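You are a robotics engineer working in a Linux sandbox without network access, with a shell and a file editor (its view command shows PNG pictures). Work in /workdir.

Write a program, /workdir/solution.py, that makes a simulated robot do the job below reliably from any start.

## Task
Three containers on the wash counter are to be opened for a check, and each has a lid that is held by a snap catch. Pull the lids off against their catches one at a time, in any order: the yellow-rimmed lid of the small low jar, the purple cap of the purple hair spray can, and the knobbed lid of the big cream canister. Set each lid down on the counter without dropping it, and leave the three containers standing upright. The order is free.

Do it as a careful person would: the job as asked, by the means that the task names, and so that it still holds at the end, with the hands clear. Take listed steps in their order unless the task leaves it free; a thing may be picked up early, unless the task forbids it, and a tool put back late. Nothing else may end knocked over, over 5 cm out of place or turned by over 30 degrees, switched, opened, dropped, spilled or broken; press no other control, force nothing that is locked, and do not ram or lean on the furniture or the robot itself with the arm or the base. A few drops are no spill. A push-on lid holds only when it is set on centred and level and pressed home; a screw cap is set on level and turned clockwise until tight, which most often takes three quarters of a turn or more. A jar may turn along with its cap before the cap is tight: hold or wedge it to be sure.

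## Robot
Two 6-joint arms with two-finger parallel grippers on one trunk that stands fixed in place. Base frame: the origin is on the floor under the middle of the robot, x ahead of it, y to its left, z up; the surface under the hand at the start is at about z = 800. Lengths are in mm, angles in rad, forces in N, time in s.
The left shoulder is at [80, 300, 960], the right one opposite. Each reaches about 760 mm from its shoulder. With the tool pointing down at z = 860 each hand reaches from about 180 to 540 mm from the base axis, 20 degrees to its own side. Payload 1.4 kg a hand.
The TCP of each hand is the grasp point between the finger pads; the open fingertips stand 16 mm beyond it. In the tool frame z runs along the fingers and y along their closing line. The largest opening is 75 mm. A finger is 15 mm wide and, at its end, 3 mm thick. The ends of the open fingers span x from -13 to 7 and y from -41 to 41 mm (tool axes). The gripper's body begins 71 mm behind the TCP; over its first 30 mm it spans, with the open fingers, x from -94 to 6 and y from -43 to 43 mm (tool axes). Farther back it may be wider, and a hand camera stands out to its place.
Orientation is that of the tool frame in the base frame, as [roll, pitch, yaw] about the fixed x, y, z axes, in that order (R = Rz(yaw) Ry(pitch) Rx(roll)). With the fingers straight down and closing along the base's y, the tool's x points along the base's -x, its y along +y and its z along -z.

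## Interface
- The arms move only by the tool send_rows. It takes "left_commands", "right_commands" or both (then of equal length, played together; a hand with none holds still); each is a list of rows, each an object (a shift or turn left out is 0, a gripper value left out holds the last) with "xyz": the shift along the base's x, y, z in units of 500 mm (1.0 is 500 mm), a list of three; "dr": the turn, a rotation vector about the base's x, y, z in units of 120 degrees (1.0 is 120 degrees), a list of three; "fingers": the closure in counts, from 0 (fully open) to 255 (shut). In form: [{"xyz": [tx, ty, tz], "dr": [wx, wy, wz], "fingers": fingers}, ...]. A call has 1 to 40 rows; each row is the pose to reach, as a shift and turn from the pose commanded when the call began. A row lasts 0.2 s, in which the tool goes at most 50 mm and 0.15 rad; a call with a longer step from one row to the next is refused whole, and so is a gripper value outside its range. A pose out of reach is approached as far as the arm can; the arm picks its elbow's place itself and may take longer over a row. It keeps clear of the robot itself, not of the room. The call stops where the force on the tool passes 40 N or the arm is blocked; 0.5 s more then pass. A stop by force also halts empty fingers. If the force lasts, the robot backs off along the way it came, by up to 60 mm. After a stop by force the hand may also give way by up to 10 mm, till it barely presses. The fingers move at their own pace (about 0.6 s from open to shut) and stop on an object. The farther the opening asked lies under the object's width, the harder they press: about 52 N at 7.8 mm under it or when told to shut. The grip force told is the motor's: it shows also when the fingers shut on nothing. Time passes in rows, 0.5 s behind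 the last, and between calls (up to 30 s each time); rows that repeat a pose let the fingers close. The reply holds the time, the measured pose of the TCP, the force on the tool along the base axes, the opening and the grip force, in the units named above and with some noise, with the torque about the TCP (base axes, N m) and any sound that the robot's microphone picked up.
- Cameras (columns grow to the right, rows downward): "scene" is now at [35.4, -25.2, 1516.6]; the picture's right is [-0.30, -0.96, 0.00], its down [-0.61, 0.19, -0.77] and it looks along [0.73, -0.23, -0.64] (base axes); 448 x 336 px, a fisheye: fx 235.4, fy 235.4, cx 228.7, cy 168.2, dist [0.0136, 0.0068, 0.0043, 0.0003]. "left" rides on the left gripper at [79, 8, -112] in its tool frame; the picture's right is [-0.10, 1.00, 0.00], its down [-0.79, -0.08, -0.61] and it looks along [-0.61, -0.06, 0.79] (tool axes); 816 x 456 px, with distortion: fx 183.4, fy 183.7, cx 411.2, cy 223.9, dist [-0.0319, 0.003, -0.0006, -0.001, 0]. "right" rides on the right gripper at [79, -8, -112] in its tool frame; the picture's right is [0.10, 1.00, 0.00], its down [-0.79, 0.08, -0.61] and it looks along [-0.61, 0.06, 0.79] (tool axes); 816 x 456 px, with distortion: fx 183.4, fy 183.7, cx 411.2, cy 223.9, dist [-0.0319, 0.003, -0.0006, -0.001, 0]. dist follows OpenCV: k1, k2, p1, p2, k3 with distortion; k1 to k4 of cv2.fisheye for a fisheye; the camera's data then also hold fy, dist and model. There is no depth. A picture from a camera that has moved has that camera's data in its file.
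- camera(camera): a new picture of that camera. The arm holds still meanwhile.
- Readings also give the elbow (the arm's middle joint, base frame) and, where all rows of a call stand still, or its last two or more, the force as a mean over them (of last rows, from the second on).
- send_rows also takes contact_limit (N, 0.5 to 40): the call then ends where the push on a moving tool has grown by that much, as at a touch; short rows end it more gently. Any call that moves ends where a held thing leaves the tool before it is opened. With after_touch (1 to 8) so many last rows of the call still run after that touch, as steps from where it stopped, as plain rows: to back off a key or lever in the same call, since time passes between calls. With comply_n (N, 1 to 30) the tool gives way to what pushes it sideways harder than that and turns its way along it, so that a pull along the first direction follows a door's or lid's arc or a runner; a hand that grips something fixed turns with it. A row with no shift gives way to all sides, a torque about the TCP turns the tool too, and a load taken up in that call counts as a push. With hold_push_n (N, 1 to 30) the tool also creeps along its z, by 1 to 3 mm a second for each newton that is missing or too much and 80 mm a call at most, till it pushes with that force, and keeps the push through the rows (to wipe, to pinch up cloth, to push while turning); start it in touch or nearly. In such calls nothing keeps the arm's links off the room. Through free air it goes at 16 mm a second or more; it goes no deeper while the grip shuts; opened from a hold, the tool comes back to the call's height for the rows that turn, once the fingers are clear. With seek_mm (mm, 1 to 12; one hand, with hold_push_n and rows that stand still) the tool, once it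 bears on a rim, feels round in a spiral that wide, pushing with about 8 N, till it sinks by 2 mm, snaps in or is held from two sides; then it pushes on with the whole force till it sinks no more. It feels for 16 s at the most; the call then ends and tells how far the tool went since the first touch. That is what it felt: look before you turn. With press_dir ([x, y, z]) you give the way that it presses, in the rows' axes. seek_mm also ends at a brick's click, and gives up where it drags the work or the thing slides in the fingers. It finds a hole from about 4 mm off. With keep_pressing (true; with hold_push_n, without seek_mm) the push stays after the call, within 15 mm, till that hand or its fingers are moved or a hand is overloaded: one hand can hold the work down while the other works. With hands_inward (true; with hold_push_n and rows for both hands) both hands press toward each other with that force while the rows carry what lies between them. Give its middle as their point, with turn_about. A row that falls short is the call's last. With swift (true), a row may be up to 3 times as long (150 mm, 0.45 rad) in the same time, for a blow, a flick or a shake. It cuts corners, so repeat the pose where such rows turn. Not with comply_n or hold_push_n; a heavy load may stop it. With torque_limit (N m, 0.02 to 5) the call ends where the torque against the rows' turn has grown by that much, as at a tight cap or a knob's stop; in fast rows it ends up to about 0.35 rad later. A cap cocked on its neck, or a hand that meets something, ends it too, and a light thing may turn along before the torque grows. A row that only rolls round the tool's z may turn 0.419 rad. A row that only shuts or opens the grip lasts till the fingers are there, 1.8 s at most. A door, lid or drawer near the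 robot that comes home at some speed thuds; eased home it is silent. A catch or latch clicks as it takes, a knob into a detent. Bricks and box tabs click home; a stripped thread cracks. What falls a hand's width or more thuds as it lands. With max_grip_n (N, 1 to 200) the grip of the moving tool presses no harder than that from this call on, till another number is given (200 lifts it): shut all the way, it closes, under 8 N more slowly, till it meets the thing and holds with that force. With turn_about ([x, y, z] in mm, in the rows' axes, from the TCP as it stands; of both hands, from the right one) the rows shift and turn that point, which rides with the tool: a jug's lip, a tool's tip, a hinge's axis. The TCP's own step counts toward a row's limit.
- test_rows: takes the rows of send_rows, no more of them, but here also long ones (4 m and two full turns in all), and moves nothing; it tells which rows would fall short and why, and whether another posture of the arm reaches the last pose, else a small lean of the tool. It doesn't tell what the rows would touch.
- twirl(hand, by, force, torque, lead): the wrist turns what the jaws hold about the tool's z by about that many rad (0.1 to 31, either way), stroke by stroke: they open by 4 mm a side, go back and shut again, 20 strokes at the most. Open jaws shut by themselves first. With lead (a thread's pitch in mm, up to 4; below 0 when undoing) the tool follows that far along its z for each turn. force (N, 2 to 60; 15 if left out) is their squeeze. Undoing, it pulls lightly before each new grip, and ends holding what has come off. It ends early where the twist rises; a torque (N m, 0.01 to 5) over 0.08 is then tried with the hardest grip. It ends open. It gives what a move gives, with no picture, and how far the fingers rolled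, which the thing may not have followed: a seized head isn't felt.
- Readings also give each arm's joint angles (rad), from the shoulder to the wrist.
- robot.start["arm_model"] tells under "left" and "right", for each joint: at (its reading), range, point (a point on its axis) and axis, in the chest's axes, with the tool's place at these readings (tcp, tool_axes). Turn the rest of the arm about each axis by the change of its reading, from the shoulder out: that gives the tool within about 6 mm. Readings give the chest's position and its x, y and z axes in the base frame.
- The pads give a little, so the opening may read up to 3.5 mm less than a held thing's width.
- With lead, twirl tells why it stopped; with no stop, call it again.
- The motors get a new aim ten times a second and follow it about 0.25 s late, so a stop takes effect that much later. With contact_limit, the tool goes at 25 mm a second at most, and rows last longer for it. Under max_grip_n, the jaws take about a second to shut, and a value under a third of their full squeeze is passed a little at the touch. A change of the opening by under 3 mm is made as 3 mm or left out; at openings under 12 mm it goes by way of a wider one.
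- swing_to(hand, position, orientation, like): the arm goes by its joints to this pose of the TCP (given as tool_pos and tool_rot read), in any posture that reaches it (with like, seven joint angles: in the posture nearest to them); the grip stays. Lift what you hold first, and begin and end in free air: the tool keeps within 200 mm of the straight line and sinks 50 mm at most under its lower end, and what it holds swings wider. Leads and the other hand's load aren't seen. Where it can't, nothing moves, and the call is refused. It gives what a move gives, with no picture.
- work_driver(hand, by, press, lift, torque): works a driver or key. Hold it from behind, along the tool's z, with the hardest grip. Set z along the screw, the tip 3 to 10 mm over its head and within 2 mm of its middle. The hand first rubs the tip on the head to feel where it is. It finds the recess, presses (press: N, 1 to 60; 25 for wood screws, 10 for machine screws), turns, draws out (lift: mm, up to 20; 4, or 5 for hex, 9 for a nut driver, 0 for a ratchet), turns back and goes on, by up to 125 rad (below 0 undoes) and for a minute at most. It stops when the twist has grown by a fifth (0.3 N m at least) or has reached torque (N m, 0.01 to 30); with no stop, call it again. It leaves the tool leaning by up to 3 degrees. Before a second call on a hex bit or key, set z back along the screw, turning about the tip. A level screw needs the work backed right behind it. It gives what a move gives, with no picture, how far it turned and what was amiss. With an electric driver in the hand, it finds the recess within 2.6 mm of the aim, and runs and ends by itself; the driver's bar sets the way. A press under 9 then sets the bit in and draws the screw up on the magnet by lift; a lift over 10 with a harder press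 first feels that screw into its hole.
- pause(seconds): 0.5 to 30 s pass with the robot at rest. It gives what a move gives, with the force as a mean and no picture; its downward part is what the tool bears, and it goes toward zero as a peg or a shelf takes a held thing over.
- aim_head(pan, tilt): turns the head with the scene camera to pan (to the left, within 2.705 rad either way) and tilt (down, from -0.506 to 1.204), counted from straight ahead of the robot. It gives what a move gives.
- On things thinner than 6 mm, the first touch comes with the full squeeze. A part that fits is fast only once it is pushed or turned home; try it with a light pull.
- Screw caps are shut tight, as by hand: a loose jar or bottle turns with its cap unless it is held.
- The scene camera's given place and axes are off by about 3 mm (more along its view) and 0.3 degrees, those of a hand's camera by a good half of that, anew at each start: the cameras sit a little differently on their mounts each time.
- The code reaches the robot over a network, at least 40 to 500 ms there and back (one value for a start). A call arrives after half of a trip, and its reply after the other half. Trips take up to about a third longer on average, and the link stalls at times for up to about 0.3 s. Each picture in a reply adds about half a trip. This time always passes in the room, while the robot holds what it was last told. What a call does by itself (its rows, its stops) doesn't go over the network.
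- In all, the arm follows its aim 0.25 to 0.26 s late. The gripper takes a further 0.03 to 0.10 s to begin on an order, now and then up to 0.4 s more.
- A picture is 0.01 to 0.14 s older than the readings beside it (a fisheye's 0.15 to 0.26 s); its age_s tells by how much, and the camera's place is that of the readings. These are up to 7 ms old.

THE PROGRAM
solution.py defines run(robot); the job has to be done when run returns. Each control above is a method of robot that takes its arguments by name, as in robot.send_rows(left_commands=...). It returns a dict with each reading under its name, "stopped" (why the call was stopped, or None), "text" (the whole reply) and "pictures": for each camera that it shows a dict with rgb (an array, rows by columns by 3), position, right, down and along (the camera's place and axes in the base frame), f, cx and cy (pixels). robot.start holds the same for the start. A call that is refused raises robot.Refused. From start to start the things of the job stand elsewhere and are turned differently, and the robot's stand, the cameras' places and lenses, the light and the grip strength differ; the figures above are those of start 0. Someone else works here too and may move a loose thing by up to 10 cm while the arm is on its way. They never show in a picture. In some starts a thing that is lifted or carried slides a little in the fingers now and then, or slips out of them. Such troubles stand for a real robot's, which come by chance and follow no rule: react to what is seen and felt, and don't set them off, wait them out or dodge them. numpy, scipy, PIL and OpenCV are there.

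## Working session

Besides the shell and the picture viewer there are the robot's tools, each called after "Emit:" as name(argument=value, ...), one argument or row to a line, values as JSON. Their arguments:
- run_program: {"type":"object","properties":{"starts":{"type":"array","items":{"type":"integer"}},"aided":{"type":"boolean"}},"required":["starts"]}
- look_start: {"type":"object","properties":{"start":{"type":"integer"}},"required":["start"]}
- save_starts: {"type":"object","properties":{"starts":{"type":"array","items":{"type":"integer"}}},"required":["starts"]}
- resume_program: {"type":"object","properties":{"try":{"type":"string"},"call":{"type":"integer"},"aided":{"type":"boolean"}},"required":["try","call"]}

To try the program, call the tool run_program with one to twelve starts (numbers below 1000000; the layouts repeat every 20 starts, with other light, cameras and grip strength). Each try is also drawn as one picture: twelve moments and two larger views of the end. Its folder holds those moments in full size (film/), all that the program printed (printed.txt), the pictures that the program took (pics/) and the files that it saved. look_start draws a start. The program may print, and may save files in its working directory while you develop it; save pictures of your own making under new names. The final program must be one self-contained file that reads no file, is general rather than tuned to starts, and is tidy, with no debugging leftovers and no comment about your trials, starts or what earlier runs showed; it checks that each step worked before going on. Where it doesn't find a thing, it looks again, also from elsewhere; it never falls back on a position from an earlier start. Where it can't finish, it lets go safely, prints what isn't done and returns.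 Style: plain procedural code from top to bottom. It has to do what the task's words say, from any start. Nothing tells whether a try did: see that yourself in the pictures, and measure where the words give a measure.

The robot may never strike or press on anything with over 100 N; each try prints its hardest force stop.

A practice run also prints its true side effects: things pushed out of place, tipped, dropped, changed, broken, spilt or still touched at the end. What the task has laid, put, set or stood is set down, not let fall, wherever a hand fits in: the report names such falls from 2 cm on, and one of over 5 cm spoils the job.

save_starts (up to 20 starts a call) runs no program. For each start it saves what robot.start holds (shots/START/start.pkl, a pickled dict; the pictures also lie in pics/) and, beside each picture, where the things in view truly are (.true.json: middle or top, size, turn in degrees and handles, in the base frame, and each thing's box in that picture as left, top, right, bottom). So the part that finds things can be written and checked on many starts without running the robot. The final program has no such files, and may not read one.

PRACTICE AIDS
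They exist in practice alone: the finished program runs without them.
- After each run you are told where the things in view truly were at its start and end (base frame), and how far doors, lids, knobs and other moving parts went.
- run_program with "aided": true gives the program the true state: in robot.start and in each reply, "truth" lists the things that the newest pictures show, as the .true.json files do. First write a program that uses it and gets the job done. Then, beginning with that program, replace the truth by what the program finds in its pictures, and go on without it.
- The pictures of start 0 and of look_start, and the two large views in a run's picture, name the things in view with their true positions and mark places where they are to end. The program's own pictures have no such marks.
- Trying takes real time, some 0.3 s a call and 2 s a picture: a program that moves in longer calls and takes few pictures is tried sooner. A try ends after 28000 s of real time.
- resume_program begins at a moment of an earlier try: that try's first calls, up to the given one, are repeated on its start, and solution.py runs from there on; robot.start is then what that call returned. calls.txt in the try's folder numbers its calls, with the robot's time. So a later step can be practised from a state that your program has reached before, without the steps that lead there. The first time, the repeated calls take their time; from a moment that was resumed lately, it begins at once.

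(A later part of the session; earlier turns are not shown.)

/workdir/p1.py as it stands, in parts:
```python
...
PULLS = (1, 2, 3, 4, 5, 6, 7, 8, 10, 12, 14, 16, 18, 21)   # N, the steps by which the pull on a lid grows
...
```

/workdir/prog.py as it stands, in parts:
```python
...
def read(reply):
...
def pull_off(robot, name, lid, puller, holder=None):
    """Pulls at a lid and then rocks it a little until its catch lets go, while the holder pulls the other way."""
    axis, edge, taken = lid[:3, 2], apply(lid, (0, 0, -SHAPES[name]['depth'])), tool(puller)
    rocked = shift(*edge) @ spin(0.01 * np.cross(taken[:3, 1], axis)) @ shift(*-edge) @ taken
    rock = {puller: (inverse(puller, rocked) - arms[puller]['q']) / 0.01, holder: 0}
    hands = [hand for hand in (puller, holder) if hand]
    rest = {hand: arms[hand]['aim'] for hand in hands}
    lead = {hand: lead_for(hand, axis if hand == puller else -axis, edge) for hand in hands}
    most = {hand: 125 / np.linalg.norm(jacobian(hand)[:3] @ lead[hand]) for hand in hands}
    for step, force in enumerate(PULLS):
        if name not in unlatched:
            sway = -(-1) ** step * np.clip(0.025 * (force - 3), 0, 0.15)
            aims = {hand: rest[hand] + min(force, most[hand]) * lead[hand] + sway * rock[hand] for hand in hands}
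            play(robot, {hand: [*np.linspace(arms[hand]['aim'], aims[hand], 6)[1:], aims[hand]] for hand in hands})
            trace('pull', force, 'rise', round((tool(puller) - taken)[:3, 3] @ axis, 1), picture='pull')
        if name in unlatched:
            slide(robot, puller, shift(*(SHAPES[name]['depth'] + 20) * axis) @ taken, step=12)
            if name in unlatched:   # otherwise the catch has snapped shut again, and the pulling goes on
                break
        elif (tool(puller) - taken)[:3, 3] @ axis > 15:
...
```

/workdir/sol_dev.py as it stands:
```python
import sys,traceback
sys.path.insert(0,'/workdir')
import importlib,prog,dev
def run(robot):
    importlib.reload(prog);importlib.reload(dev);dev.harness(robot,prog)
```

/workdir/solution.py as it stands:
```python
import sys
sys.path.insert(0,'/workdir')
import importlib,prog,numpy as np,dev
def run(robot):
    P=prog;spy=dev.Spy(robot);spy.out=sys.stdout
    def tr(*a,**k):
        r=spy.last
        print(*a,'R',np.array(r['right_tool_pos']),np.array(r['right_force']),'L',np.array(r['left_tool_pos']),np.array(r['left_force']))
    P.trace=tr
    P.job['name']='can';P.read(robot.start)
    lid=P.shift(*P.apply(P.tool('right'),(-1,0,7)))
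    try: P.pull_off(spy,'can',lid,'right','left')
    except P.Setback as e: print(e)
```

```bash
cd /workdir && python - <<'E'
import json
f=json.load(open('faults.json'))
for k in ('3001','3004','3010','3013'): f[k]=[["sub","np.clip(0.025 * (force - 3), 0, 0.15)","0"]]
json.dump(f,open('faults.json','w'))
E
cp sol_dev.py solution.py
```

```text
(no output)
```

Emit:
run_program(
  starts=[3001,3004,3010,3013],
)

```text
start 3001: the program ran to its end; ended at 248 s after 160 calls; force stops 0; side effects: none; picture: runs/046_start3001/film.png
truly, at the start (base frame, mm): body butter jar middle [550.0, -150.0, 825.0], turned -90.0 degrees; hair spray can middle [601.0, 91.0, 877.0], turned 62.0 degrees; canister middle [657.0, -292.0, 869.0], turned -91.0 degrees; lid middle [550.0, -150.0, 848.0], turned -90.0 degrees; lid middle [654.0, -290.0, 945.0], turned -91.0 degrees; lid middle [601.0, 91.0, 944.0], turned 62.0 degrees; top left vanity drawer middle [650.0, 310.0, 678.0], slid to 0.0 (shut 0.0, open 465.0); second left vanity drawer middle [650.0, 310.0, 547.0], slid to 0.0 (shut 0.0, open 465.0); hairbrush middle [776.0, 463.0, 820.0], turned -42.0 degrees; towel middle [797.0, -165.0, 841.0], its own corners [[691.0, 17.0, 806.0], [684.0, -342.0, 814.0], [906.0, -345.0, 834.0], [906.0, 20.0, 832.0]], 45% lying open; top right vanity drawer middle [650.0, -604.0, 678.0], slid to 0.0 (shut 0.0, open 465.0)
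truly, at the end (base frame, mm): body butter jar middle [557.0, -154.0, 825.0], turned -92.0 degrees; hair spray can middle [606.0, 91.0, 877.0], turned 62.0 degrees; canister middle [659.0, -292.0, 870.0], turned -91.0 degrees; lid middle [499.0, -246.0, 805.0], turned -115.0 degrees; lid middle [594.0, -415.0, 822.0], turned -103.0 degrees
truly, parts that move: top left vanity drawer slides from 0 (shut) to 465 (open) mm: 0 at the start, 0 to 0 on the way, 0 at the end; second left vanity drawer slides from 0 (shut) to 465 (open) mm: 0 at the start, 0 to 0 on the way, 0 at the end; top right vanity drawer slides from 0 (shut) to 465 (open) mm: 0 at the start, 0 to 0 on the way, 0 at the end; pop-up plug slides from 0 (shut) to 11 (open) mm: -0 at the start, -0 to -0 on the way, -0 at the end; second right vanity drawer slides from 0 (shut) to 465 (open) mm: 0 at the start, 0 to 0 on the way, 0 at the end
The lid of the jar is off and lies on the counter.
The lid of the can is off and lies on the counter.
The lid of the canister is off and lies on the counter.

start 3004: the program ran to its end; ended at 256 s after 162 calls; force stops 0; side effects: none; picture: runs/046_start3004/film.png
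truly, at the start (base frame, mm): body butter jar middle [400.0, -100.0, 825.0], turned -90.0 degrees; hair spray can middle [425.0, 20.0, 877.0], turned -71.0 degrees; canister middle [507.0, -242.0, 869.0], turned -91.0 degrees; lid middle [504.0, -240.0, 945.0], turned -91.0 degrees; lid middle [400.0, -100.0, 848.0], turned -90.0 degrees; top left vanity drawer middle [500.0, 360.0, 678.0], slid to 0.0 (shut 0.0, open 465.0); lid middle [425.0, 20.0, 944.0], turned -71.0 degrees; hairbrush middle [626.0, 513.0, 820.0], turned -42.0 degrees; second left vanity drawer middle [500.0, 360.0, 547.0], slid to 0.0 (shut 0.0, open 465.0); top right vanity drawer middle [500.0, -554.0, 678.0], slid to 0.0 (shut 0.0, open 465.0); towel middle [647.0, -115.0, 841.0], its own corners [[541.0, 67.0, 806.0], [534.0, -292.0, 814.0], [756.0, -295.0, 834.0], [756.0, 70.0, 832.0]], 45% lying open
truly, at the end (base frame, mm): body butter jar middle [403.0, -87.0, 825.0], turned -87.0 degrees; hair spray can middle [423.0, 20.0, 877.0], turned -71.0 degrees; canister middle [508.0, -242.0, 870.0], turned -91.0 degrees; lid middle [403.0, -337.0, 822.0], turned -105.0 degrees; lid middle [459.0, 281.0, 805.0], turned -62.0 degrees; top left vanity drawer middle [500.0, 360.0, 678.0], slid to 0.0 (shut 0.0, open 465.0); hairbrush middle [626.0, 513.0, 820.0], turned -42.0 degrees; lid middle [324.0, -12.0, 821.0], turned -123.0 degrees; top right vanity drawer middle [500.0, -554.0, 678.0], slid to 0.0 (shut 0.0, open 465.0)
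truly, parts that move: top left vanity drawer slides from 0 (shut) to 465 (open) mm: 0 at the start, 0 to 0 on the way, 0 at the end; second left vanity drawer slides from 0 (shut) to 465 (open) mm: 0 at the start, 0 to 0 on the way, 0 at the end; top right vanity drawer slides from 0 (shut) to 465 (open) mm: 0 at the start, 0 to 0 on the way, 0 at the end; third left vanity drawer slides from 0 (shut) to 465 (open) mm: 0 at the start, 0 to 0 on the way, 0 at the end; pop-up plug slides from 0 (shut) to 11 (open) mm: -0 at the start, -0 to -0 on the way, -0 at the end; second right vanity drawer slides from 0 (shut) to 465 (open) mm: 0 at the start, 0 to 0 on the way, 0 at the end
The lid of the jar is off and lies on the counter.
The lid of the can is off and lies on the counter.
The lid of the canister is off and lies on the counter.

start 3010: the program ran to its end; ended at 310 s after 156 calls; force stops 0; side effects: none; picture: runs/046_start3010/film.png
truly, at the start (base frame, mm): body butter jar middle [450.0, -50.0, 825.0], turned -90.0 degrees; hair spray can middle [512.0, 97.0, 877.0], turned -45.0 degrees; canister middle [557.0, -192.0, 869.0], turned -91.0 degrees; lid middle [554.0, -190.0, 945.0], turned -91.0 degrees; lid middle [512.0, 97.0, 944.0], turned -45.0 degrees; lid middle [450.0, -50.0, 848.0], turned -90.0 degrees; top left vanity drawer middle [550.0, 410.0, 678.0], slid to 0.0 (shut 0.0, open 465.0); top right vanity drawer middle [550.0, -504.0, 678.0], slid to 0.0 (shut 0.0, open 465.0); towel middle [697.0, -65.0, 841.0], its own corners [[591.0, 117.0, 806.0], [584.0, -242.0, 814.0], [806.0, -245.0, 834.0], [806.0, 120.0, 832.0]], 45% lying open; second left vanity drawer middle [550.0, 410.0, 547.0], slid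 to 0.0 (shut 0.0, open 465.0); hairbrush middle [676.0, 563.0, 820.0], turned -42.0 degrees; cleaning cloth middle [785.0, -432.0, 815.0], its own corners [[728.0, -424.0, 822.0], [812.0, -446.0, 834.0], [846.0, -363.0, 804.0], [765.0, -357.0, 813.0]], 41% lying open; second right vanity drawer middle [550.0, -504.0, 547.0], slid to 0.0 (shut 0.0, open 465.0)
truly, at the end (base frame, mm): body butter jar middle [460.0, -36.0, 825.0], turned -88.0 degrees; hair spray can middle [512.0, 95.0, 877.0], turned -45.0 degrees; canister middle [556.0, -192.0, 869.0], turned -91.0 degrees; lid middle [384.0, 187.0, 821.0], turned -87.0 degrees; lid middle [421.0, -160.0, 822.0], turned -79.0 degrees; lid middle [395.0, 53.0, 805.0], turned -105.0 degrees; top left vanity drawer middle [550.0, 410.0, 678.0], slid to 0.0 (shut 0.0, open 465.0); top right vanity drawer middle [550.0, -504.0, 678.0], slid to 0.0 (shut 0.0, open 465.0)
truly, parts that move: top left vanity drawer slides from 0 (shut) to 465 (open) mm: 0 at the start, 0 to 0 on the way, 0 at the end; top right vanity drawer slides from 0 (shut) to 465 (open) mm: 0 at the start, 0 to 0 on the way, 0 at the end; second left vanity drawer slides from 0 (shut) to 465 (open) mm: 0 at the start, 0 to 0 on the way, 0 at the end; second right vanity drawer slides from 0 (shut) to 465 (open) mm: 0 at the start, 0 to 0 on the way, 0 at the end; pop-up plug slides from 0 (shut) to 11 (open) mm: -0 at the start, -0 to -0 on the way, -0 at the end
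The lid of the jar is off and lies on the counter.
The lid of the can is off and lies on the counter.
The lid of the canister is off and lies on the counter.

start 3013: the program ran to its end; ended at 300 s after 146 calls; force stops 0; side effects: none; picture: runs/046_start3013/film.png
truly, at the start (base frame, mm): body butter jar middle [500.0, -50.0, 825.0], turned -90.0 degrees; hair spray can middle [526.0, 202.0, 877.0], turned -59.0 degrees; canister middle [607.0, -192.0, 869.0], turned -91.0 degrees; lid middle [526.0, 202.0, 944.0], turned -59.0 degrees; lid middle [604.0, -190.0, 945.0], turned -91.0 degrees; lid middle [500.0, -50.0, 848.0], turned -90.0 degrees; top left vanity drawer middle [600.0, 410.0, 678.0], slid to 0.0 (shut 0.0, open 465.0); top right vanity drawer middle [600.0, -504.0, 678.0], slid to 0.0 (shut 0.0, open 465.0); second left vanity drawer middle [600.0, 410.0, 547.0], slid to 0.0 (shut 0.0, open 465.0); towel middle [747.0, -65.0, 841.0], its own corners [[641.0, 117.0, 806.0], [634.0, -242.0, 814.0], [856.0, -245.0, 834.0], [856.0, 120.0, 832.0]], 45% lying open; hairbrush middle [726.0, 563.0, 820.0], turned -42.0 degrees; second right vanity drawer middle [600.0, -504.0, 547.0], slid to 0.0 (shut 0.0, open 465.0)
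truly, at the end (base frame, mm): body butter jar middle [501.0, -53.0, 825.0], turned -93.0 degrees; hair spray can middle [521.0, 200.0, 877.0], turned -59.0 degrees; canister middle [608.0, -191.0, 870.0], turned -91.0 degrees; lid middle [458.0, 345.0, 821.0], turned 30.0 degrees; lid middle [522.0, -298.0, 822.0], turned -101.0 degrees; lid middle [567.0, 103.0, 805.0], turned -72.0 degrees
truly, parts that move: top left vanity drawer slides from 0 (shut) to 465 (open) mm: 0 at the start, 0 to 0 on the way, 0 at the end; top right vanity drawer slides from 0 (shut) to 465 (open) mm: 0 at the start, 0 to 0 on the way, 0 at the end; second left vanity drawer slides from 0 (shut) to 465 (open) mm: 0 at the start, 0 to 0 on the way, 0 at the end; second right vanity drawer slides from 0 (shut) to 465 (open) mm: 0 at the start, 0 to 0 on the way, 0 at the end; pop-up plug slides from 0 (shut) to 11 (open) mm: -0 at the start, -0 to -0 on the way, -0 at the end
The lid of the jar is off and lies on the counter.
The lid of the can is off and lies on the counter.
The lid of the canister is off and lies on the counter.
```

```bash
cd /workdir && for r in runs/046*; do echo $r; grep -E '\] (pull|off|SETB)' $r/trace.txt | awk '{if($2=="pull") printf "%s:%s ",$3,$5; else print $0}'; done
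```

```text
runs/046_start3001
[7] plan can left -90 10 aside [-75. -25.] pull 80 53 apart 16 room 50 50 
[7] plan jar left -60 None aside [-25.  75.] pull 30 25 apart 12 room 50 35 
1:0.5 2:1.2 3:0.5 4:16.9 [34] off 25.3 
[66] plan can left -90 10 aside [-75. -25.] pull 80 53 apart 16 room 50 50 
1:0.3 2:0.9 3:1.4 4:1.7 5:2.0 6:2.2 7:2.3 8:3.1 10:52.1 [103] off 47.8 
1:0.4 2:3.8 [144] off 55.7 
runs/046_start3004
[7] plan can left -80 0 aside [0. 0.] pull 100 40 apart 20 room 50 50 
[7] plan jar right 60 None aside [ -50. -100.] pull -30 25 apart 12 room 49 38 
1:0.2 2:0.9 3:1.0 4:17.6 [32] off 21.9 
[68] plan can left -80 0 aside [0. 0.] pull 100 40 apart 20 room 49 50 
1:0.2 2:0.8 3:0.5 4:0.7 5:0.9 6:1.2 7:1.2 8:16.7 [104] off 50.6 
1:1.8 [144] off 57.2 
runs/046_start3010
[7] plan can left -90 10 aside [-25. -25.] pull 90 53 apart 21 room 46 40 
[7] plan jar right 70 None aside [-50. -50.] pull -20 25 apart 12 room 41 38 
1:0.3 2:1.2 3:13.3 [33] off 22.5 
[68] plan can left -90 10 aside [-25. -25.] pull 90 53 apart 21 room 46 40 
1:1.1 2:0.9 3:1.1 4:1.7 5:2.6 6:2.6 7:3.1 8:28.0 [102] off 49.3 
1:0.4 [141] off 54.0 
runs/046_start3013
[7] plan can right 100 40 aside [-75.  50.] pull 290 53 apart 16 room 34 50 
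[7] plan jar right 60 None aside [0. 0.] pull -15 32 apart 9 room 50 50 
1:0.6 2:4.6 [33] off 21.9 
[60] plan can right 100 40 aside [-75.  50.] pull 290 53 apart 16 room 34 50 
1:-0.4 2:-0.2 3:-0.1 4:5.3 [88] off 48.7 
1:0.3 2:2.7 [129] off 54.2 
```

```bash
cd /workdir && python - <<'E'
s=open('p3.py').read()
a="sway = -(-1) ** step * np.clip"
assert a in s
s=s.replace(a,"sway = (-1) ** step * np.clip").replace("for step, force in enumerate(PULLS):","for step, force in enumerate(PULLS, 1):")
open('p3.py','w').write(s)
E
cat p1.py p2.py p3.py > prog.py && python build.py && cp final.py solution.py && cp final.py bak/final_v3.py && diff bak/final_v2.py final.py
```

```text
1116 lines
52a53
> PULLS = (1, 2, 3, 4, 5, 6, 7, 8, 10, 12, 14, 16, 18, 21)   # N, the steps by which the pull on a lid grows
901,903c902,912
<     most = {hand: 55 / np.linalg.norm(jacobian(hand)[:3] @ lead[hand]) for hand in hands}
<     for force in range(1, 15):
<         if name in unlatched or (tool(puller) - taken)[:3, 3] @ axis > 15:
---
>     most = {hand: 125 / np.linalg.norm(jacobian(hand)[:3] @ lead[hand]) for hand in hands}
>     for step, force in enumerate(PULLS, 1):
>         if name not in unlatched:
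>             sway = (-1) ** step * np.clip(0.025 * (force - 3), 0, 0.15)
>             aims = {hand: rest[hand] + min(force, most[hand]) * lead[hand] + sway * rock[hand] for hand in hands}
>             play(robot, {hand: [*np.linspace(arms[hand]['aim'], aims[hand], 6)[1:], aims[hand]] for hand in hands})
>         if name in unlatched:
>             slide(robot, puller, shift(*(SHAPES[name]['depth'] + 20) * axis) @ taken, step=12)
>             if name in unlatched:   # otherwise the catch has snapped shut again, and the pulling goes on
>                 break
>         elif (tool(puller) - taken)[:3, 3] @ axis > 15:
905,909d913
<         sway = (-1) ** force * np.clip(0.025 * (force - 3), 0, 0.15)
<         aims = {hand: rest[hand] + min(force, most[hand]) * lead[hand] + sway * rock[hand] for hand in hands}
<         play(robot, {hand: list(np.linspace(arms[hand]['aim'], aims[hand], 6))[1:] + [aims[hand]] for hand in hands})
<     if name in unlatched:
<         slide(robot, puller, shift(*(SHAPES[name]['depth'] + 20) * axis) @ taken, step=12)
```

Emit:
run_program(
  starts=[702140,118361,953482,440603,287724,639845,571966,824087,196108,365229],
)

```text
start 702140: the program ran to its end; ended at 233 s after 148 calls; force stops 0; side effects: none; picture: runs/047_start702140/film.png
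truly, at the start (base frame, mm): body butter jar middle [450.0, -50.0, 825.0], turned -90.0 degrees; hair spray can middle [477.0, 119.0, 877.0], turned -12.0 degrees; canister middle [557.0, -192.0, 869.0], turned -91.0 degrees; lid middle [554.0, -190.0, 945.0], turned -91.0 degrees; lid middle [477.0, 119.0, 944.0], turned -12.0 degrees; lid middle [450.0, -50.0, 848.0], turned -90.0 degrees; top left vanity drawer middle [550.0, 410.0, 678.0], slid to 0.0 (shut 0.0, open 465.0); top right vanity drawer middle [550.0, -504.0, 678.0], slid to 0.0 (shut 0.0, open 465.0); towel middle [697.0, -65.0, 841.0], its own corners [[591.0, 117.0, 806.0], [584.0, -242.0, 814.0], [806.0, -245.0, 834.0], [806.0, 120.0, 832.0]], 45% lying open; second left vanity drawer middle [550.0, 410.0, 547.0], slid to 0.0 (shut 0.0, open 465.0); hairbrush middle [676.0, 563.0, 820.0], turned -42.0 degrees; cleaning cloth middle [785.0, -432.0, 815.0], its own corners [[728.0, -424.0, 822.0], [812.0, -446.0, 834.0], [846.0, -363.0, 804.0], [765.0, -357.0, 813.0]], 41% lying open; second right vanity drawer middle [550.0, -504.0, 547.0], slid to 0.0 (shut 0.0, open 465.0)
truly, at the end (base frame, mm): body butter jar middle [457.0, -48.0, 825.0], turned -85.0 degrees; hair spray can middle [477.0, 118.0, 877.0], turned -12.0 degrees; canister middle [559.0, -192.0, 869.0], turned -91.0 degrees; lid middle [370.0, 134.0, 821.0], turned -47.0 degrees; lid middle [420.0, -171.0, 822.0], turned -79.0 degrees; lid middle [394.0, 44.0, 805.0], turned -106.0 degrees; top left vanity drawer middle [550.0, 410.0, 678.0], slid to 0.0 (shut 0.0, open 465.0); top right vanity drawer middle [550.0, -504.0, 678.0], slid to 0.0 (shut 0.0, open 465.0)
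truly, parts that move: top left vanity drawer slides from 0 (shut) to 465 (open) mm: 0 at the start, 0 to 0 on the way, 0 at the end; top right vanity drawer slides from 0 (shut) to 465 (open) mm: 0 at the start, 0 to 0 on the way, 0 at the end; second left vanity drawer slides from 0 (shut) to 465 (open) mm: 0 at the start, 0 to 0 on the way, 0 at the end; second right vanity drawer slides from 0 (shut) to 465 (open) mm: 0 at the start, 0 to 0 on the way, 0 at the end; pop-up plug slides from 0 (shut) to 11 (open) mm: -0 at the start, -0 to -0 on the way, -0 at the end
The lid of the jar is off and lies on the counter.
The lid of the can is off and lies on the counter.
The lid of the canister is off and lies on the counter.

start 118361: the program ran to its end; ended at 223 s after 145 calls; force stops 0; side effects: none; picture: runs/047_start118361/film.png
truly, at the start (base frame, mm): body butter jar middle [550.0, -150.0, 825.0], turned -90.0 degrees; hair spray can middle [601.0, 91.0, 877.0], turned 62.0 degrees; canister middle [657.0, -292.0, 869.0], turned -91.0 degrees; lid middle [550.0, -150.0, 848.0], turned -90.0 degrees; lid middle [654.0, -290.0, 945.0], turned -91.0 degrees; lid middle [601.0, 91.0, 944.0], turned 62.0 degrees; top left vanity drawer middle [650.0, 310.0, 678.0], slid to 0.0 (shut 0.0, open 465.0); second left vanity drawer middle [650.0, 310.0, 547.0], slid to 0.0 (shut 0.0, open 465.0); hairbrush middle [776.0, 463.0, 820.0], turned -42.0 degrees; towel middle [797.0, -165.0, 841.0], its own corners [[691.0, 17.0, 806.0], [684.0, -342.0, 814.0], [906.0, -345.0, 834.0], [906.0, 20.0, 832.0]], 45% lying open; top right vanity drawer middle [650.0, -604.0, 678.0], slid to 0.0 (shut 0.0, open 465.0)
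truly, at the end (base frame, mm): body butter jar middle [568.0, -156.0, 825.0], turned -89.0 degrees; hair spray can middle [600.0, 92.0, 877.0], turned 62.0 degrees; canister middle [657.0, -292.0, 870.0], turned -91.0 degrees; lid middle [536.0, -369.0, 822.0], turned -99.0 degrees; lid middle [499.0, -239.0, 805.0], turned -115.0 degrees
truly, parts that move: top left vanity drawer slides from 0 (shut) to 465 (open) mm: 0 at the start, 0 to 0 on the way, 0 at the end; second left vanity drawer slides from 0 (shut) to 465 (open) mm: 0 at the start, 0 to 0 on the way, 0 at the end; top right vanity drawer slides from 0 (shut) to 465 (open) mm: 0 at the start, 0 to 0 on the way, 0 at the end; pop-up plug slides from 0 (shut) to 11 (open) mm: -0 at the start, -0 to -0 on the way, -0 at the end; second right vanity drawer slides from 0 (shut) to 465 (open) mm: 0 at the start, 0 to 0 on the way, 0 at the end
The lid of the jar is off and lies on the counter.
The lid of the can is off and lies on the counter.
The lid of the canister is off and lies on the counter.

start 953482: the program ran to its end; ended at 228 s after 136 calls; force stops 0; side effects: none; picture: runs/047_start953482/film.png
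truly, at the start (base frame, mm): body butter jar middle [400.0, -100.0, 825.0], turned -90.0 degrees; hair spray can middle [483.0, 157.0, 877.0], turned -46.0 degrees; canister middle [507.0, -242.0, 869.0], turned -91.0 degrees; lid middle [483.0, 157.0, 944.0], turned -46.0 degrees; lid middle [504.0, -240.0, 945.0], turned -91.0 degrees; lid middle [400.0, -100.0, 848.0], turned -90.0 degrees; top left vanity drawer middle [500.0, 360.0, 678.0], slid to 0.0 (shut 0.0, open 465.0); hairbrush middle [626.0, 513.0, 820.0], turned -42.0 degrees; second left vanity drawer middle [500.0, 360.0, 547.0], slid to 0.0 (shut 0.0, open 465.0); top right vanity drawer middle [500.0, -554.0, 678.0], slid to 0.0 (shut 0.0, open 465.0); towel middle [647.0, -115.0, 841.0], its own corners [[541.0, 67.0, 806.0], [534.0, -292.0, 814.0], [756.0, -295.0, 834.0], [756.0, 70.0, 832.0]], 45% lying open
truly, at the end (base frame, mm): body butter jar middle [408.0, -93.0, 825.0], turned -86.0 degrees; hair spray can middle [481.0, 158.0, 877.0], turned -46.0 degrees; canister middle [508.0, -241.0, 870.0], turned -91.0 degrees; lid middle [378.0, -221.0, 822.0], turned -86.0 degrees; lid middle [402.0, 192.0, 821.0], turned -10.0 degrees; top left vanity drawer middle [500.0, 360.0, 678.0], slid to 0.0 (shut 0.0, open 465.0); hairbrush middle [626.0, 513.0, 820.0], turned -42.0 degrees; top right vanity drawer middle [500.0, -554.0, 678.0], slid to 0.0 (shut 0.0, open 465.0); lid middle [348.0, 18.0, 805.0], turned -121.0 degrees
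truly, parts that move: top left vanity drawer slides from 0 (shut) to 465 (open) mm: 0 at the start, 0 to 0 on the way, 0 at the end; second left vanity drawer slides from 0 (shut) to 465 (open) mm: 0 at the start, 0 to 0 on the way, 0 at the end; top right vanity drawer slides from 0 (shut) to 465 (open) mm: 0 at the start, 0 to 0 on the way, 0 at the end; pop-up plug slides from 0 (shut) to 11 (open) mm: -0 at the start, -0 to -0 on the way, -0 at the end
The lid of the jar is off and lies on the counter.
The lid of the can is off and lies on the counter.
The lid of the canister is off and lies on the counter.

start 440603: the program ran to its end; ended at 255 s after 158 calls; force stops 0; side effects: none; picture: runs/047_start440603/film.png
truly, at the start (base frame, mm): body butter jar middle [450.0, 0.0, 825.0], turned -90.0 degrees; hair spray can middle [470.0, 256.0, 877.0], turned 45.0 degrees; canister middle [557.0, -142.0, 869.0], turned -91.0 degrees; lid middle [470.0, 256.0, 944.0], turned 45.0 degrees; lid middle [554.0, -140.0, 945.0], turned -91.0 degrees; top right vanity drawer middle [550.0, -454.0, 678.0], slid to 0.0 (shut 0.0, open 465.0); lid middle [450.0, 0.0, 848.0], turned -90.0 degrees; top left vanity drawer middle [550.0, 460.0, 678.0], slid to 0.0 (shut 0.0, open 465.0); second right vanity drawer middle [550.0, -454.0, 547.0], slid to 0.0 (shut 0.0, open 465.0); cleaning cloth middle [785.0, -382.0, 815.0], its own corners [[728.0, -374.0, 822.0], [812.0, -396.0, 834.0], [846.0, -313.0, 804.0], [765.0, -307.0, 813.0]], 41% lying open; towel middle [697.0, -15.0, 841.0], its own corners [[591.0, 167.0, 806.0], [584.0, -192.0, 814.0], [806.0, -195.0, 834.0], [806.0, 170.0, 832.0]], 45% lying open; second left vanity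 drawer middle [550.0, 460.0, 547.0], slid to 0.0 (shut 0.0, open 465.0)
truly, at the end (base frame, mm): body butter jar middle [462.0, 5.0, 825.0], turned -91.0 degrees; hair spray can middle [467.0, 256.0, 877.0], turned 45.0 degrees; canister middle [557.0, -142.0, 869.0], turned -91.0 degrees; lid middle [418.0, -122.0, 822.0], turned -83.0 degrees; lid middle [384.0, 65.0, 821.0], turned -16.0 degrees; lid middle [527.0, 110.0, 805.0], turned -73.0 degrees; top left vanity drawer middle [550.0, 460.0, 678.0], slid to 0.0 (shut 0.0, open 465.0); top right vanity drawer middle [550.0, -454.0, 678.0], slid to 0.0 (shut 0.0, open 465.0)
truly, parts that move: top right vanity drawer slides from 0 (shut) to 465 (open) mm: 0 at the start, 0 to 0 on the way, 0 at the end; top left vanity drawer slides from 0 (shut) to 465 (open) mm: 0 at the start, 0 to 0 on the way, 0 at the end; second right vanity drawer slides from 0 (shut) to 465 (open) mm: 0 at the start, 0 to 0 on the way, 0 at the end; second left vanity drawer slides from 0 (shut) to 465 (open) mm: 0 at the start, 0 to 0 on the way, 0 at the end; pop-up plug slides from 0 (shut) to 11 (open) mm: -0 at the start, -0 to -0 on the way, -0 at the end
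The lid of the jar is off and lies on the counter.
The lid of the can is off and lies on the counter.
The lid of the canister is off and lies on the counter.

start 287724: the program ran to its end; ended at 264 s after 162 calls; force stops 0; side effects: none; picture: runs/047_start287724/film.png
truly, at the start (base frame, mm): body butter jar middle [400.0, -100.0, 825.0], turned -90.0 degrees; hair spray can middle [425.0, 20.0, 877.0], turned -71.0 degrees; canister middle [507.0, -242.0, 869.0], turned -91.0 degrees; lid middle [504.0, -240.0, 945.0], turned -91.0 degrees; lid middle [400.0, -100.0, 848.0], turned -90.0 degrees; top left vanity drawer middle [500.0, 360.0, 678.0], slid to 0.0 (shut 0.0, open 465.0); lid middle [425.0, 20.0, 944.0], turned -71.0 degrees; hairbrush middle [626.0, 513.0, 820.0], turned -42.0 degrees; second left vanity drawer middle [500.0, 360.0, 547.0], slid to 0.0 (shut 0.0, open 465.0); top right vanity drawer middle [500.0, -554.0, 678.0], slid to 0.0 (shut 0.0, open 465.0); towel middle [647.0, -115.0, 841.0], its own corners [[541.0, 67.0, 806.0], [534.0, -292.0, 814.0], [756.0, -295.0, 834.0], [756.0, 70.0, 832.0]], 45% lying open
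truly, at the end (base frame, mm): body butter jar middle [405.0, -87.0, 825.0], turned -80.0 degrees; hair spray can middle [427.0, 19.0, 877.0], turned -71.0 degrees; canister middle [508.0, -241.0, 869.0], turned -91.0 degrees; lid middle [374.0, -276.0, 822.0], turned -95.0 degrees; lid middle [465.0, 282.0, 805.0], turned -61.0 degrees; top left vanity drawer middle [500.0, 360.0, 678.0], slid to 0.0 (shut 0.0, open 465.0); hairbrush middle [626.0, 513.0, 820.0], turned -42.0 degrees; top right vanity drawer middle [500.0, -554.0, 678.0], slid to 0.0 (shut 0.0, open 465.0); lid middle [328.0, -5.0, 821.0], turned -122.0 degrees
truly, parts that move: top left vanity drawer slides from 0 (shut) to 465 (open) mm: 0 at the start, 0 to 0 on the way, 0 at the end; second left vanity drawer slides from 0 (shut) to 465 (open) mm: 0 at the start, 0 to 0 on the way, 0 at the end; top right vanity drawer slides from 0 (shut) to 465 (open) mm: 0 at the start, 0 to 0 on the way, 0 at the end; third left vanity drawer slides from 0 (shut) to 465 (open) mm: 0 at the start, 0 to 0 on the way, 0 at the end; pop-up plug slides from 0 (shut) to 11 (open) mm: -0 at the start, -0 to -0 on the way, -0 at the end; second right vanity drawer slides from 0 (shut) to 465 (open) mm: 0 at the start, 0 to 0 on the way, 0 at the end
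Working on the canister: the right arm did not arrive
The lid of the jar is off and lies on the counter.
The lid of the can is off and lies on the counter.
The lid of the canister is off and lies on the counter.

start 639845: the program ran to its end; ended at 266 s after 154 calls; force stops 0; side effects: none; picture: runs/047_start639845/film.png
truly, at the start (base frame, mm): body butter jar middle [450.0, 50.0, 825.0], turned -90.0 degrees; hair spray can middle [496.0, 202.0, 877.0], turned 69.0 degrees; canister middle [557.0, -92.0, 869.0], turned -91.0 degrees; lid middle [496.0, 202.0, 944.0], turned 69.0 degrees; lid middle [450.0, 50.0, 848.0], turned -90.0 degrees; lid middle [554.0, -90.0, 945.0], turned -91.0 degrees; top right vanity drawer middle [550.0, -404.0, 678.0], slid to 0.0 (shut 0.0, open 465.0); top left vanity drawer middle [550.0, 510.0, 678.0], slid to 0.0 (shut 0.0, open 465.0); second right vanity drawer middle [550.0, -404.0, 547.0], slid to 0.0 (shut 0.0, open 465.0); cleaning cloth middle [785.0, -332.0, 815.0], its own corners [[728.0, -324.0, 822.0], [812.0, -346.0, 834.0], [846.0, -263.0, 804.0], [765.0, -257.0, 813.0]], 41% lying open; towel middle [697.0, 35.0, 841.0], its own corners [[591.0, 217.0, 806.0], [584.0, -142.0, 814.0], [806.0, -145.0, 834.0], [806.0, 220.0, 832.0]], 45% lying open; second left vanity drawer middle [550.0, 510.0, 547.0], slid to 0.0 (shut 0.0, open 465.0)
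truly, at the end (base frame, mm): body butter jar middle [447.0, 59.0, 825.0], turned -97.0 degrees; hair spray can middle [496.0, 201.0, 877.0], turned 69.0 degrees; canister middle [557.0, -92.0, 870.0], turned -91.0 degrees; lid middle [511.0, 461.0, 805.0], turned -45.0 degrees; lid middle [411.0, -86.0, 822.0], turned -80.0 degrees; lid middle [364.0, 39.0, 821.0], turned 17.0 degrees; top right vanity drawer middle [550.0, -404.0, 678.0], slid to 0.0 (shut 0.0, open 465.0); top left vanity drawer middle [550.0, 510.0, 678.0], slid to 0.0 (shut 0.0, open 465.0)
truly, parts that move: top right vanity drawer slides from 0 (shut) to 465 (open) mm: 0 at the start, 0 to 0 on the way, 0 at the end; top left vanity drawer slides from 0 (shut) to 465 (open) mm: 0 at the start, 0 to 0 on the way, 0 at the end; second right vanity drawer slides from 0 (shut) to 465 (open) mm: 0 at the start, 0 to 0 on the way, 0 at the end; second left vanity drawer slides from 0 (shut) to 465 (open) mm: 0 at the start, 0 to 0 on the way, 0 at the end; third left vanity drawer slides from 0 (shut) to 465 (open) mm: 0 at the start, 0 to 0 on the way, 0 at the end; pop-up plug slides from 0 (shut) to 11 (open) mm: -0 at the start, -0 to -0 on the way, -0 at the end
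The lid of the jar is off and lies on the counter.
The lid of the can is off and lies on the counter.
The lid of the canister is off and lies on the counter.

start 571966: the program ran to its end; ended at 233 s after 140 calls; force stops 0; side effects: none; picture: runs/047_start571966/film.png
truly, at the start (base frame, mm): body butter jar middle [500.0, -100.0, 825.0], turned -90.0 degrees; hair spray can middle [580.0, 184.0, 877.0], turned 6.0 degrees; canister middle [607.0, -242.0, 869.0], turned -91.0 degrees; lid middle [604.0, -240.0, 945.0], turned -91.0 degrees; lid middle [580.0, 184.0, 944.0], turned 6.0 degrees; lid middle [500.0, -100.0, 848.0], turned -90.0 degrees; top left vanity drawer middle [600.0, 360.0, 678.0], slid to 0.0 (shut 0.0, open 465.0); top right vanity drawer middle [600.0, -554.0, 678.0], slid to 0.0 (shut 0.0, open 465.0); towel middle [747.0, -115.0, 841.0], its own corners [[641.0, 67.0, 806.0], [634.0, -292.0, 814.0], [856.0, -295.0, 834.0], [856.0, 70.0, 832.0]], 45% lying open; second left vanity drawer middle [600.0, 360.0, 547.0], slid to 0.0 (shut 0.0, open 465.0); hairbrush middle [726.0, 513.0, 820.0], turned -42.0 degrees
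truly, at the end (base frame, mm): body butter jar middle [502.0, -95.0, 825.0], turned -93.0 degrees; hair spray can middle [581.0, 183.0, 877.0], turned 5.0 degrees; canister middle [606.0, -241.0, 870.0], turned -91.0 degrees; lid middle [471.0, -253.0, 822.0], turned -94.0 degrees; lid middle [496.0, 238.0, 821.0], turned 100.0 degrees
truly, parts that move: top left vanity drawer slides from 0 (shut) to 465 (open) mm: 0 at the start, 0 to 0 on the way, 0 at the end; top right vanity drawer slides from 0 (shut) to 465 (open) mm: 0 at the start, 0 to 0 on the way, 0 at the end; second left vanity drawer slides from 0 (shut) to 465 (open) mm: 0 at the start, 0 to 0 on the way, 0 at the end; pop-up plug slides from 0 (shut) to 11 (open) mm: -0 at the start, -0 to -0 on the way, -0 at the end; second right vanity drawer slides from 0 (shut) to 465 (open) mm: 0 at the start, 0 to 0 on the way, 0 at the end
The lid of the jar is off and lies on the counter.
The lid of the can is off and lies on the counter.
The lid of the canister is off and lies on the counter.

start 824087: the program ran to its end; ended at 254 s after 151 calls; force stops 0; side effects: none; picture: runs/047_start824087/film.png
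truly, at the start (base frame, mm): body butter jar middle [550.0, -100.0, 825.0], turned -90.0 degrees; hair spray can middle [604.0, 76.0, 877.0], turned -127.0 degrees; canister middle [657.0, -242.0, 869.0], turned -91.0 degrees; lid middle [550.0, -100.0, 848.0], turned -90.0 degrees; lid middle [654.0, -240.0, 945.0], turned -91.0 degrees; lid middle [604.0, 76.0, 944.0], turned -127.0 degrees; top left vanity drawer middle [650.0, 360.0, 678.0], slid to 0.0 (shut 0.0, open 465.0); top right vanity drawer middle [650.0, -554.0, 678.0], slid to 0.0 (shut 0.0, open 465.0); second left vanity drawer middle [650.0, 360.0, 547.0], slid to 0.0 (shut 0.0, open 465.0); towel middle [797.0, -115.0, 841.0], its own corners [[691.0, 67.0, 806.0], [684.0, -292.0, 814.0], [906.0, -295.0, 834.0], [906.0, 70.0, 832.0]], 45% lying open; hairbrush middle [776.0, 513.0, 820.0], turned -42.0 degrees
truly, at the end (base frame, mm): body butter jar middle [551.0, -107.0, 825.0], turned -97.0 degrees; hair spray can middle [604.0, 73.0, 877.0], turned -127.0 degrees; canister middle [657.0, -242.0, 870.0], turned -91.0 degrees; lid middle [490.0, -194.0, 805.0], turned -107.0 degrees; lid middle [580.0, -360.0, 822.0], turned -107.0 degrees; lid middle [484.0, -28.0, 821.0], turned 177.0 degrees
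truly, parts that move: top left vanity drawer slides from 0 (shut) to 465 (open) mm: 0 at the start, 0 to 0 on the way, 0 at the end; top right vanity drawer slides from 0 (shut) to 465 (open) mm: 0 at the start, 0 to 0 on the way, 0 at the end; second left vanity drawer slides from 0 (shut) to 465 (open) mm: 0 at the start, 0 to 0 on the way, 0 at the end; pop-up plug slides from 0 (shut) to 11 (open) mm: -0 at the start, -0 to -0 on the way, -0 at the end; second right vanity drawer slides from 0 (shut) to 465 (open) mm: 0 at the start, 0 to 0 on the way, 0 at the end
The lid of the jar is off and lies on the counter.
The lid of the can is off and lies on the counter.
The lid of the canister is off and lies on the counter.

start 196108: the program ran to its end; ended at 217 s after 135 calls; force stops 0; side effects: none; picture: runs/047_start196108/film.png
truly, at the start (base frame, mm): body butter jar middle [450.0, -50.0, 825.0], turned -90.0 degrees; hair spray can middle [520.0, 67.0, 877.0], turned 150.0 degrees; canister middle [557.0, -192.0, 869.0], turned -91.0 degrees; lid middle [554.0, -190.0, 945.0], turned -91.0 degrees; lid middle [450.0, -50.0, 848.0], turned -90.0 degrees; lid middle [520.0, 67.0, 944.0], turned 150.0 degrees; top left vanity drawer middle [550.0, 410.0, 678.0], slid to 0.0 (shut 0.0, open 465.0); top right vanity drawer middle [550.0, -504.0, 678.0], slid to 0.0 (shut 0.0, open 465.0); towel middle [697.0, -65.0, 841.0], its own corners [[591.0, 117.0, 806.0], [584.0, -242.0, 814.0], [806.0, -245.0, 834.0], [806.0, 120.0, 832.0]], 45% lying open; second left vanity drawer middle [550.0, 410.0, 547.0], slid to 0.0 (shut 0.0, open 465.0); hairbrush middle [676.0, 563.0, 820.0], turned -42.0 degrees; cleaning cloth middle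 [785.0, -432.0, 815.0], its own corners [[728.0, -424.0, 822.0], [812.0, -446.0, 834.0], [846.0, -363.0, 804.0], [765.0, -357.0, 813.0]], 41% lying open; second right vanity drawer middle [550.0, -504.0, 547.0], slid to 0.0 (shut 0.0, open 465.0)
truly, at the end (base frame, mm): body butter jar middle [455.0, -63.0, 825.0], turned -90.0 degrees; hair spray can middle [519.0, 63.0, 877.0], turned 151.0 degrees; canister middle [557.0, -192.0, 870.0], turned -91.0 degrees; lid middle [436.0, -291.0, 822.0], turned -98.0 degrees; lid middle [386.0, -157.0, 805.0], turned -107.0 degrees; lid middle [429.0, 49.0, 821.0], turned 85.0 degrees; top left vanity drawer middle [550.0, 410.0, 678.0], slid to 0.0 (shut 0.0, open 465.0); top right vanity drawer middle [550.0, -504.0, 678.0], slid to 0.0 (shut 0.0, open 465.0)
truly, parts that move: top left vanity drawer slides from 0 (shut) to 465 (open) mm: 0 at the start, 0 to 0 on the way, 0 at the end; top right vanity drawer slides from 0 (shut) to 465 (open) mm: 0 at the start, 0 to 0 on the way, 0 at the end; second left vanity drawer slides from 0 (shut) to 465 (open) mm: 0 at the start, 0 to 0 on the way, 0 at the end; second right vanity drawer slides from 0 (shut) to 465 (open) mm: 0 at the start, 0 to 0 on the way, 0 at the end; pop-up plug slides from 0 (shut) to 11 (open) mm: -0 at the start, -0 to -0 on the way, -0 at the end
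The lid of the jar is off and lies on the counter.
The lid of the can is off and lies on the counter.
The lid of the canister is off and lies on the counter.

start 365229: the program ran to its end; ended at 230 s after 145 calls; force stops 0; side effects: none; picture: runs/047_start365229/film.png
truly, at the start (base frame, mm): body butter jar middle [400.0, 0.0, 825.0], turned -90.0 degrees; hair spray can middle [460.0, 251.0, 877.0], turned 117.0 degrees; canister middle [507.0, -142.0, 869.0], turned -91.0 degrees; lid middle [460.0, 251.0, 944.0], turned 117.0 degrees; lid middle [504.0, -140.0, 945.0], turned -91.0 degrees; top right vanity drawer middle [500.0, -454.0, 678.0], slid to 0.0 (shut 0.0, open 465.0); lid middle [400.0, 0.0, 848.0], turned -90.0 degrees; top left vanity drawer middle [500.0, 460.0, 678.0], slid to 0.0 (shut 0.0, open 465.0); cleaning cloth middle [735.0, -382.0, 815.0], its own corners [[678.0, -374.0, 822.0], [762.0, -396.0, 834.0], [796.0, -313.0, 804.0], [715.0, -307.0, 813.0]], 41% lying open; towel middle [647.0, -15.0, 841.0], its own corners [[541.0, 167.0, 806.0], [534.0, -192.0, 814.0], [756.0, -195.0, 834.0], [756.0, 170.0, 832.0]], 45% lying open; second right vanity drawer middle [500.0, -454.0, 547.0], slid to 0.0 (shut 0.0, open 465.0); second left vanity drawer middle [500.0, 460.0, 547.0], slid to 0.0 (shut 0.0, open 465.0)
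truly, at the end (base frame, mm): body butter jar middle [407.0, 12.0, 825.0], turned -96.0 degrees; hair spray can middle [457.0, 247.0, 877.0], turned 116.0 degrees; canister middle [507.0, -141.0, 869.0], turned -91.0 degrees; lid middle [396.0, 309.0, 821.0], turned -120.0 degrees; lid middle [370.0, -116.0, 822.0], turned -80.0 degrees; lid middle [343.0, 102.0, 805.0], turned -115.0 degrees; top left vanity drawer middle [500.0, 460.0, 678.0], slid to 0.0 (shut 0.0, open 465.0); top right vanity drawer middle [500.0, -454.0, 678.0], slid to 0.0 (shut 0.0, open 465.0)
truly, parts that move: top right vanity drawer slides from 0 (shut) to 465 (open) mm: 0 at the start, 0 to 0 on the way, 0 at the end; top left vanity drawer slides from 0 (shut) to 465 (open) mm: 0 at the start, 0 to 0 on the way, 0 at the end; second right vanity drawer slides from 0 (shut) to 465 (open) mm: 0 at the start, 0 to 0 on the way, 0 at the end; second left vanity drawer slides from 0 (shut) to 465 (open) mm: 0 at the start, 0 to 0 on the way, 0 at the end; pop-up plug slides from 0 (shut) to 11 (open) mm: -0 at the start, -0 to -0 on the way, -0 at the end
The lid of the jar is off and lies on the counter.
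The lid of the can is off and lies on the counter.
The lid of the canister is off and lies on the counter.
```

```bash
cd /workdir && grep -n -B4 -A3 'SETBACK' runs/*start5004/trace.txt | cut -c1-230; grep camera runs/047_start287724/calls.txt | awk '{printf "%s ",$1}'; echo; sed -n 132,146p runs/047_start287724/calls.txt | tr '\n' ';'; ls runs/047_start287724/film; python - <<'E'
import glob,cv2,numpy as np
T=[]
for r in sorted(glob.glob('/workdir/runs/047_*')):
    f=sorted(glob.glob(r+'/pics/*_scene.png'))[-1];im=cv2.imread(f)[90:250,70:400]
    im=cv2.resize(im,None,fx=1.3,fy=1.3,interpolation=cv2.INTER_CUBIC);cv2.putText(im,r.split('start')[-1],(4,14),0,.5,(0,255,0),1);T.append(im)
while len(T)%3: T.append(T[0]*0)
cv2.imwrite('/workdir/a.png',np.vstack([np.hstack(T[i:i+3]) for i in range(0,len(T),3)]))
E
```

```text
138-[145] off 56.4 
139-[146] spot [ 365. -225.] 
140-[146] route 8 2 
141-   # 147 241.7 send_rows ["right hand out of reach, approached as far as the arm can: row 18 (row 18: the arm would meet the robot's body; short by 23.0 mm and 0.0 rad)"]
142:[147] SETBACK the right arm did not arrive 
143-[148] spot [ 365. -225.] 
144-[149] above 
145-[151] down 8 8.1 
2 7 9 10 12 23 24 28 39 72 73 75 76 78 91 92 94 106 132 133 135 136 138 144 146 159 160 161 162 
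132 222.8 s camera;133 223.4 s camera;134 226.5 s send_rows;135 226.7 s camera;136 226.9 s camera;137 229.3 s send_rows;138 229.4 s camera;139 231.2 s send_rows;140 233.0 s send_rows;141 234.9 s send_rows;142 236.8 s send_rows;143 239.3 s send_rows;144 239.4 s camera;145 244.1 s send_rows;146 244.2 s camera;00_0s.png
01_23s.png
02_40s.png
03_67s.png
04_95s.png
05_118s.png
06_138s.png
07_173s.png
08_206s.png
09_239s.png
10_262s.png
11_264s.png
```

View /workdir/a.png

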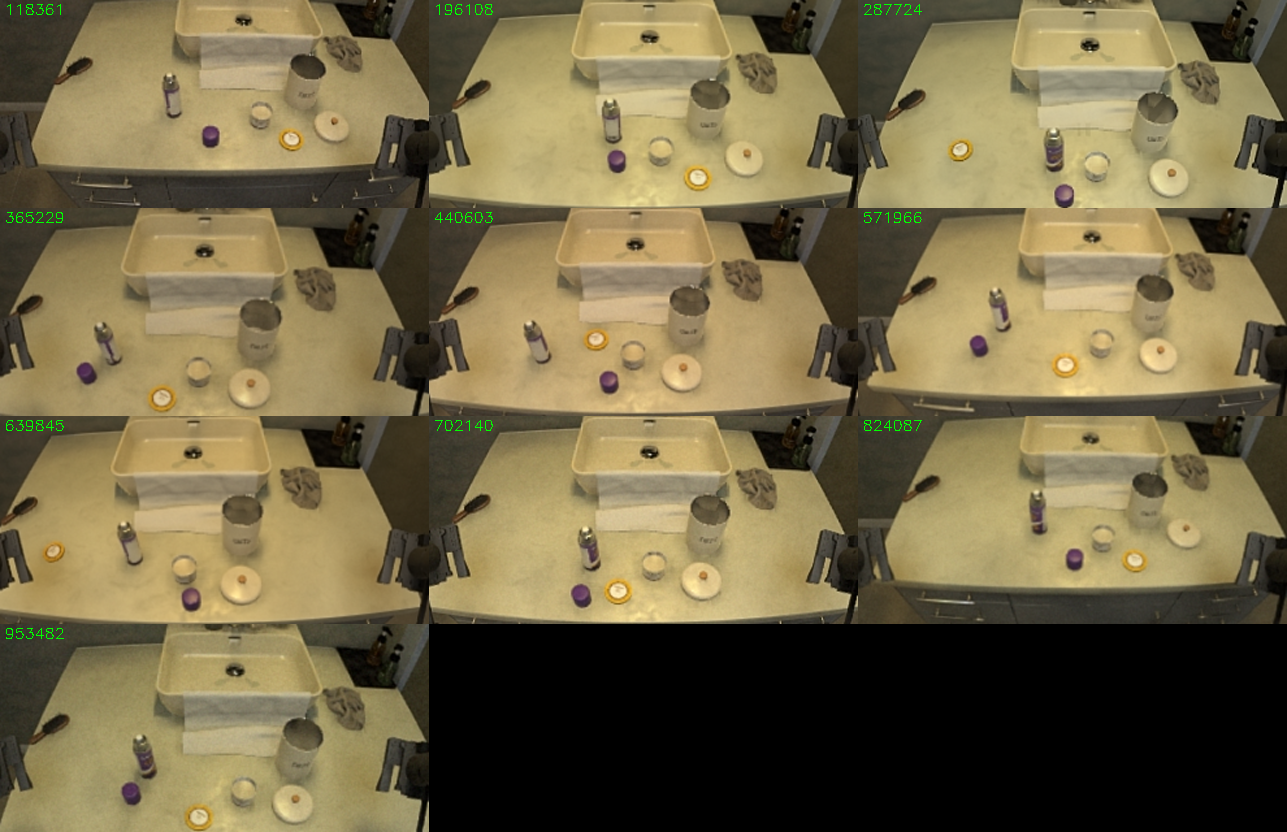

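```bash
cd /workdir && cat > solution.py <<'E'
def run(robot):
    print('\n'.join(l[:220] for l in robot.start['text'].split('\n') if any(k in l for k in ('reach','heard','right_tool_pos','right_force','stop'))))
E
```

```text
(no output)
```

Emit:
resume_program(
  try="047_start287724",
  call=145,
)

```text
start 287724: the program ran to its end; ended at 244 s after 0 calls; force stops 0; side effects: canister/cap is still touched; picture: runs/048_start287724/film.png
truly, at the start (base frame, mm): body butter jar middle [400.0, -100.0, 825.0], turned -90.0 degrees; hair spray can middle [425.0, 20.0, 877.0], turned -71.0 degrees; canister middle [507.0, -242.0, 869.0], turned -91.0 degrees; lid middle [504.0, -240.0, 945.0], turned -91.0 degrees; lid middle [400.0, -100.0, 848.0], turned -90.0 degrees; top left vanity drawer middle [500.0, 360.0, 678.0], slid to 0.0 (shut 0.0, open 465.0); lid middle [425.0, 20.0, 944.0], turned -71.0 degrees; hairbrush middle [626.0, 513.0, 820.0], turned -42.0 degrees; second left vanity drawer middle [500.0, 360.0, 547.0], slid to 0.0 (shut 0.0, open 465.0); top right vanity drawer middle [500.0, -554.0, 678.0], slid to 0.0 (shut 0.0, open 465.0); towel middle [647.0, -115.0, 841.0], its own corners [[541.0, 67.0, 806.0], [534.0, -292.0, 814.0], [756.0, -295.0, 834.0], [756.0, 70.0, 832.0]], 45% lying open
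truly, at the end (base frame, mm): body butter jar middle [405.0, -87.0, 825.0], turned -80.0 degrees; hair spray can middle [427.0, 19.0, 877.0], turned -71.0 degrees; canister middle [508.0, -241.0, 869.0], turned -91.0 degrees; lid middle [284.0, -277.0, 945.0], turned -96.0 degrees; lid middle [465.0, 282.0, 805.0], turned -61.0 degrees; lid middle [328.0, -5.0, 821.0], turned -122.0 degrees; top left vanity drawer middle [500.0, 360.0, 678.0], slid to 0.0 (shut 0.0, open 465.0); hairbrush middle [626.0, 513.0, 820.0], turned -42.0 degrees; towel middle [647.0, -115.0, 841.0], its own corners [[541.0, 67.0, 806.0], [534.0, -292.0, 814.0], [756.0, -295.0, 834.0], [756.0, 70.0, 832.0]], 45% lying open
truly, parts that move: top left vanity drawer slides from 0 (shut) to 465 (open) mm: 0 at the start, 0 to 0 on the way, 0 at the end; second left vanity drawer slides from 0 (shut) to 465 (open) mm: 0 at the start, 0 to 0 on the way, 0 at the end; top right vanity drawer slides from 0 (shut) to 465 (open) mm: 0 at the start, 0 to 0 on the way, 0 at the end; third left vanity drawer slides from 0 (shut) to 465 (open) mm: 0 at the start, 0 to 0 on the way, 0 at the end; pop-up plug slides from 0 (shut) to 11 (open) mm: -0 at the start, -0 to -0 on the way, -0 at the end
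right_tool_pos: [277.9, -279.5, 961.9]
right_force: [2.6, 1.9, 2.1]
right hand out of reach, approached as far as the arm can: row 16 (row 16: the arm would meet the robot's body; short by 11.0 mm and 0.0 rad)
```

```bash
cd /workdir && cp final.py solution.py && cmp solution.py runs/047_start702140/solution.py && echo same
```

```text
same
```

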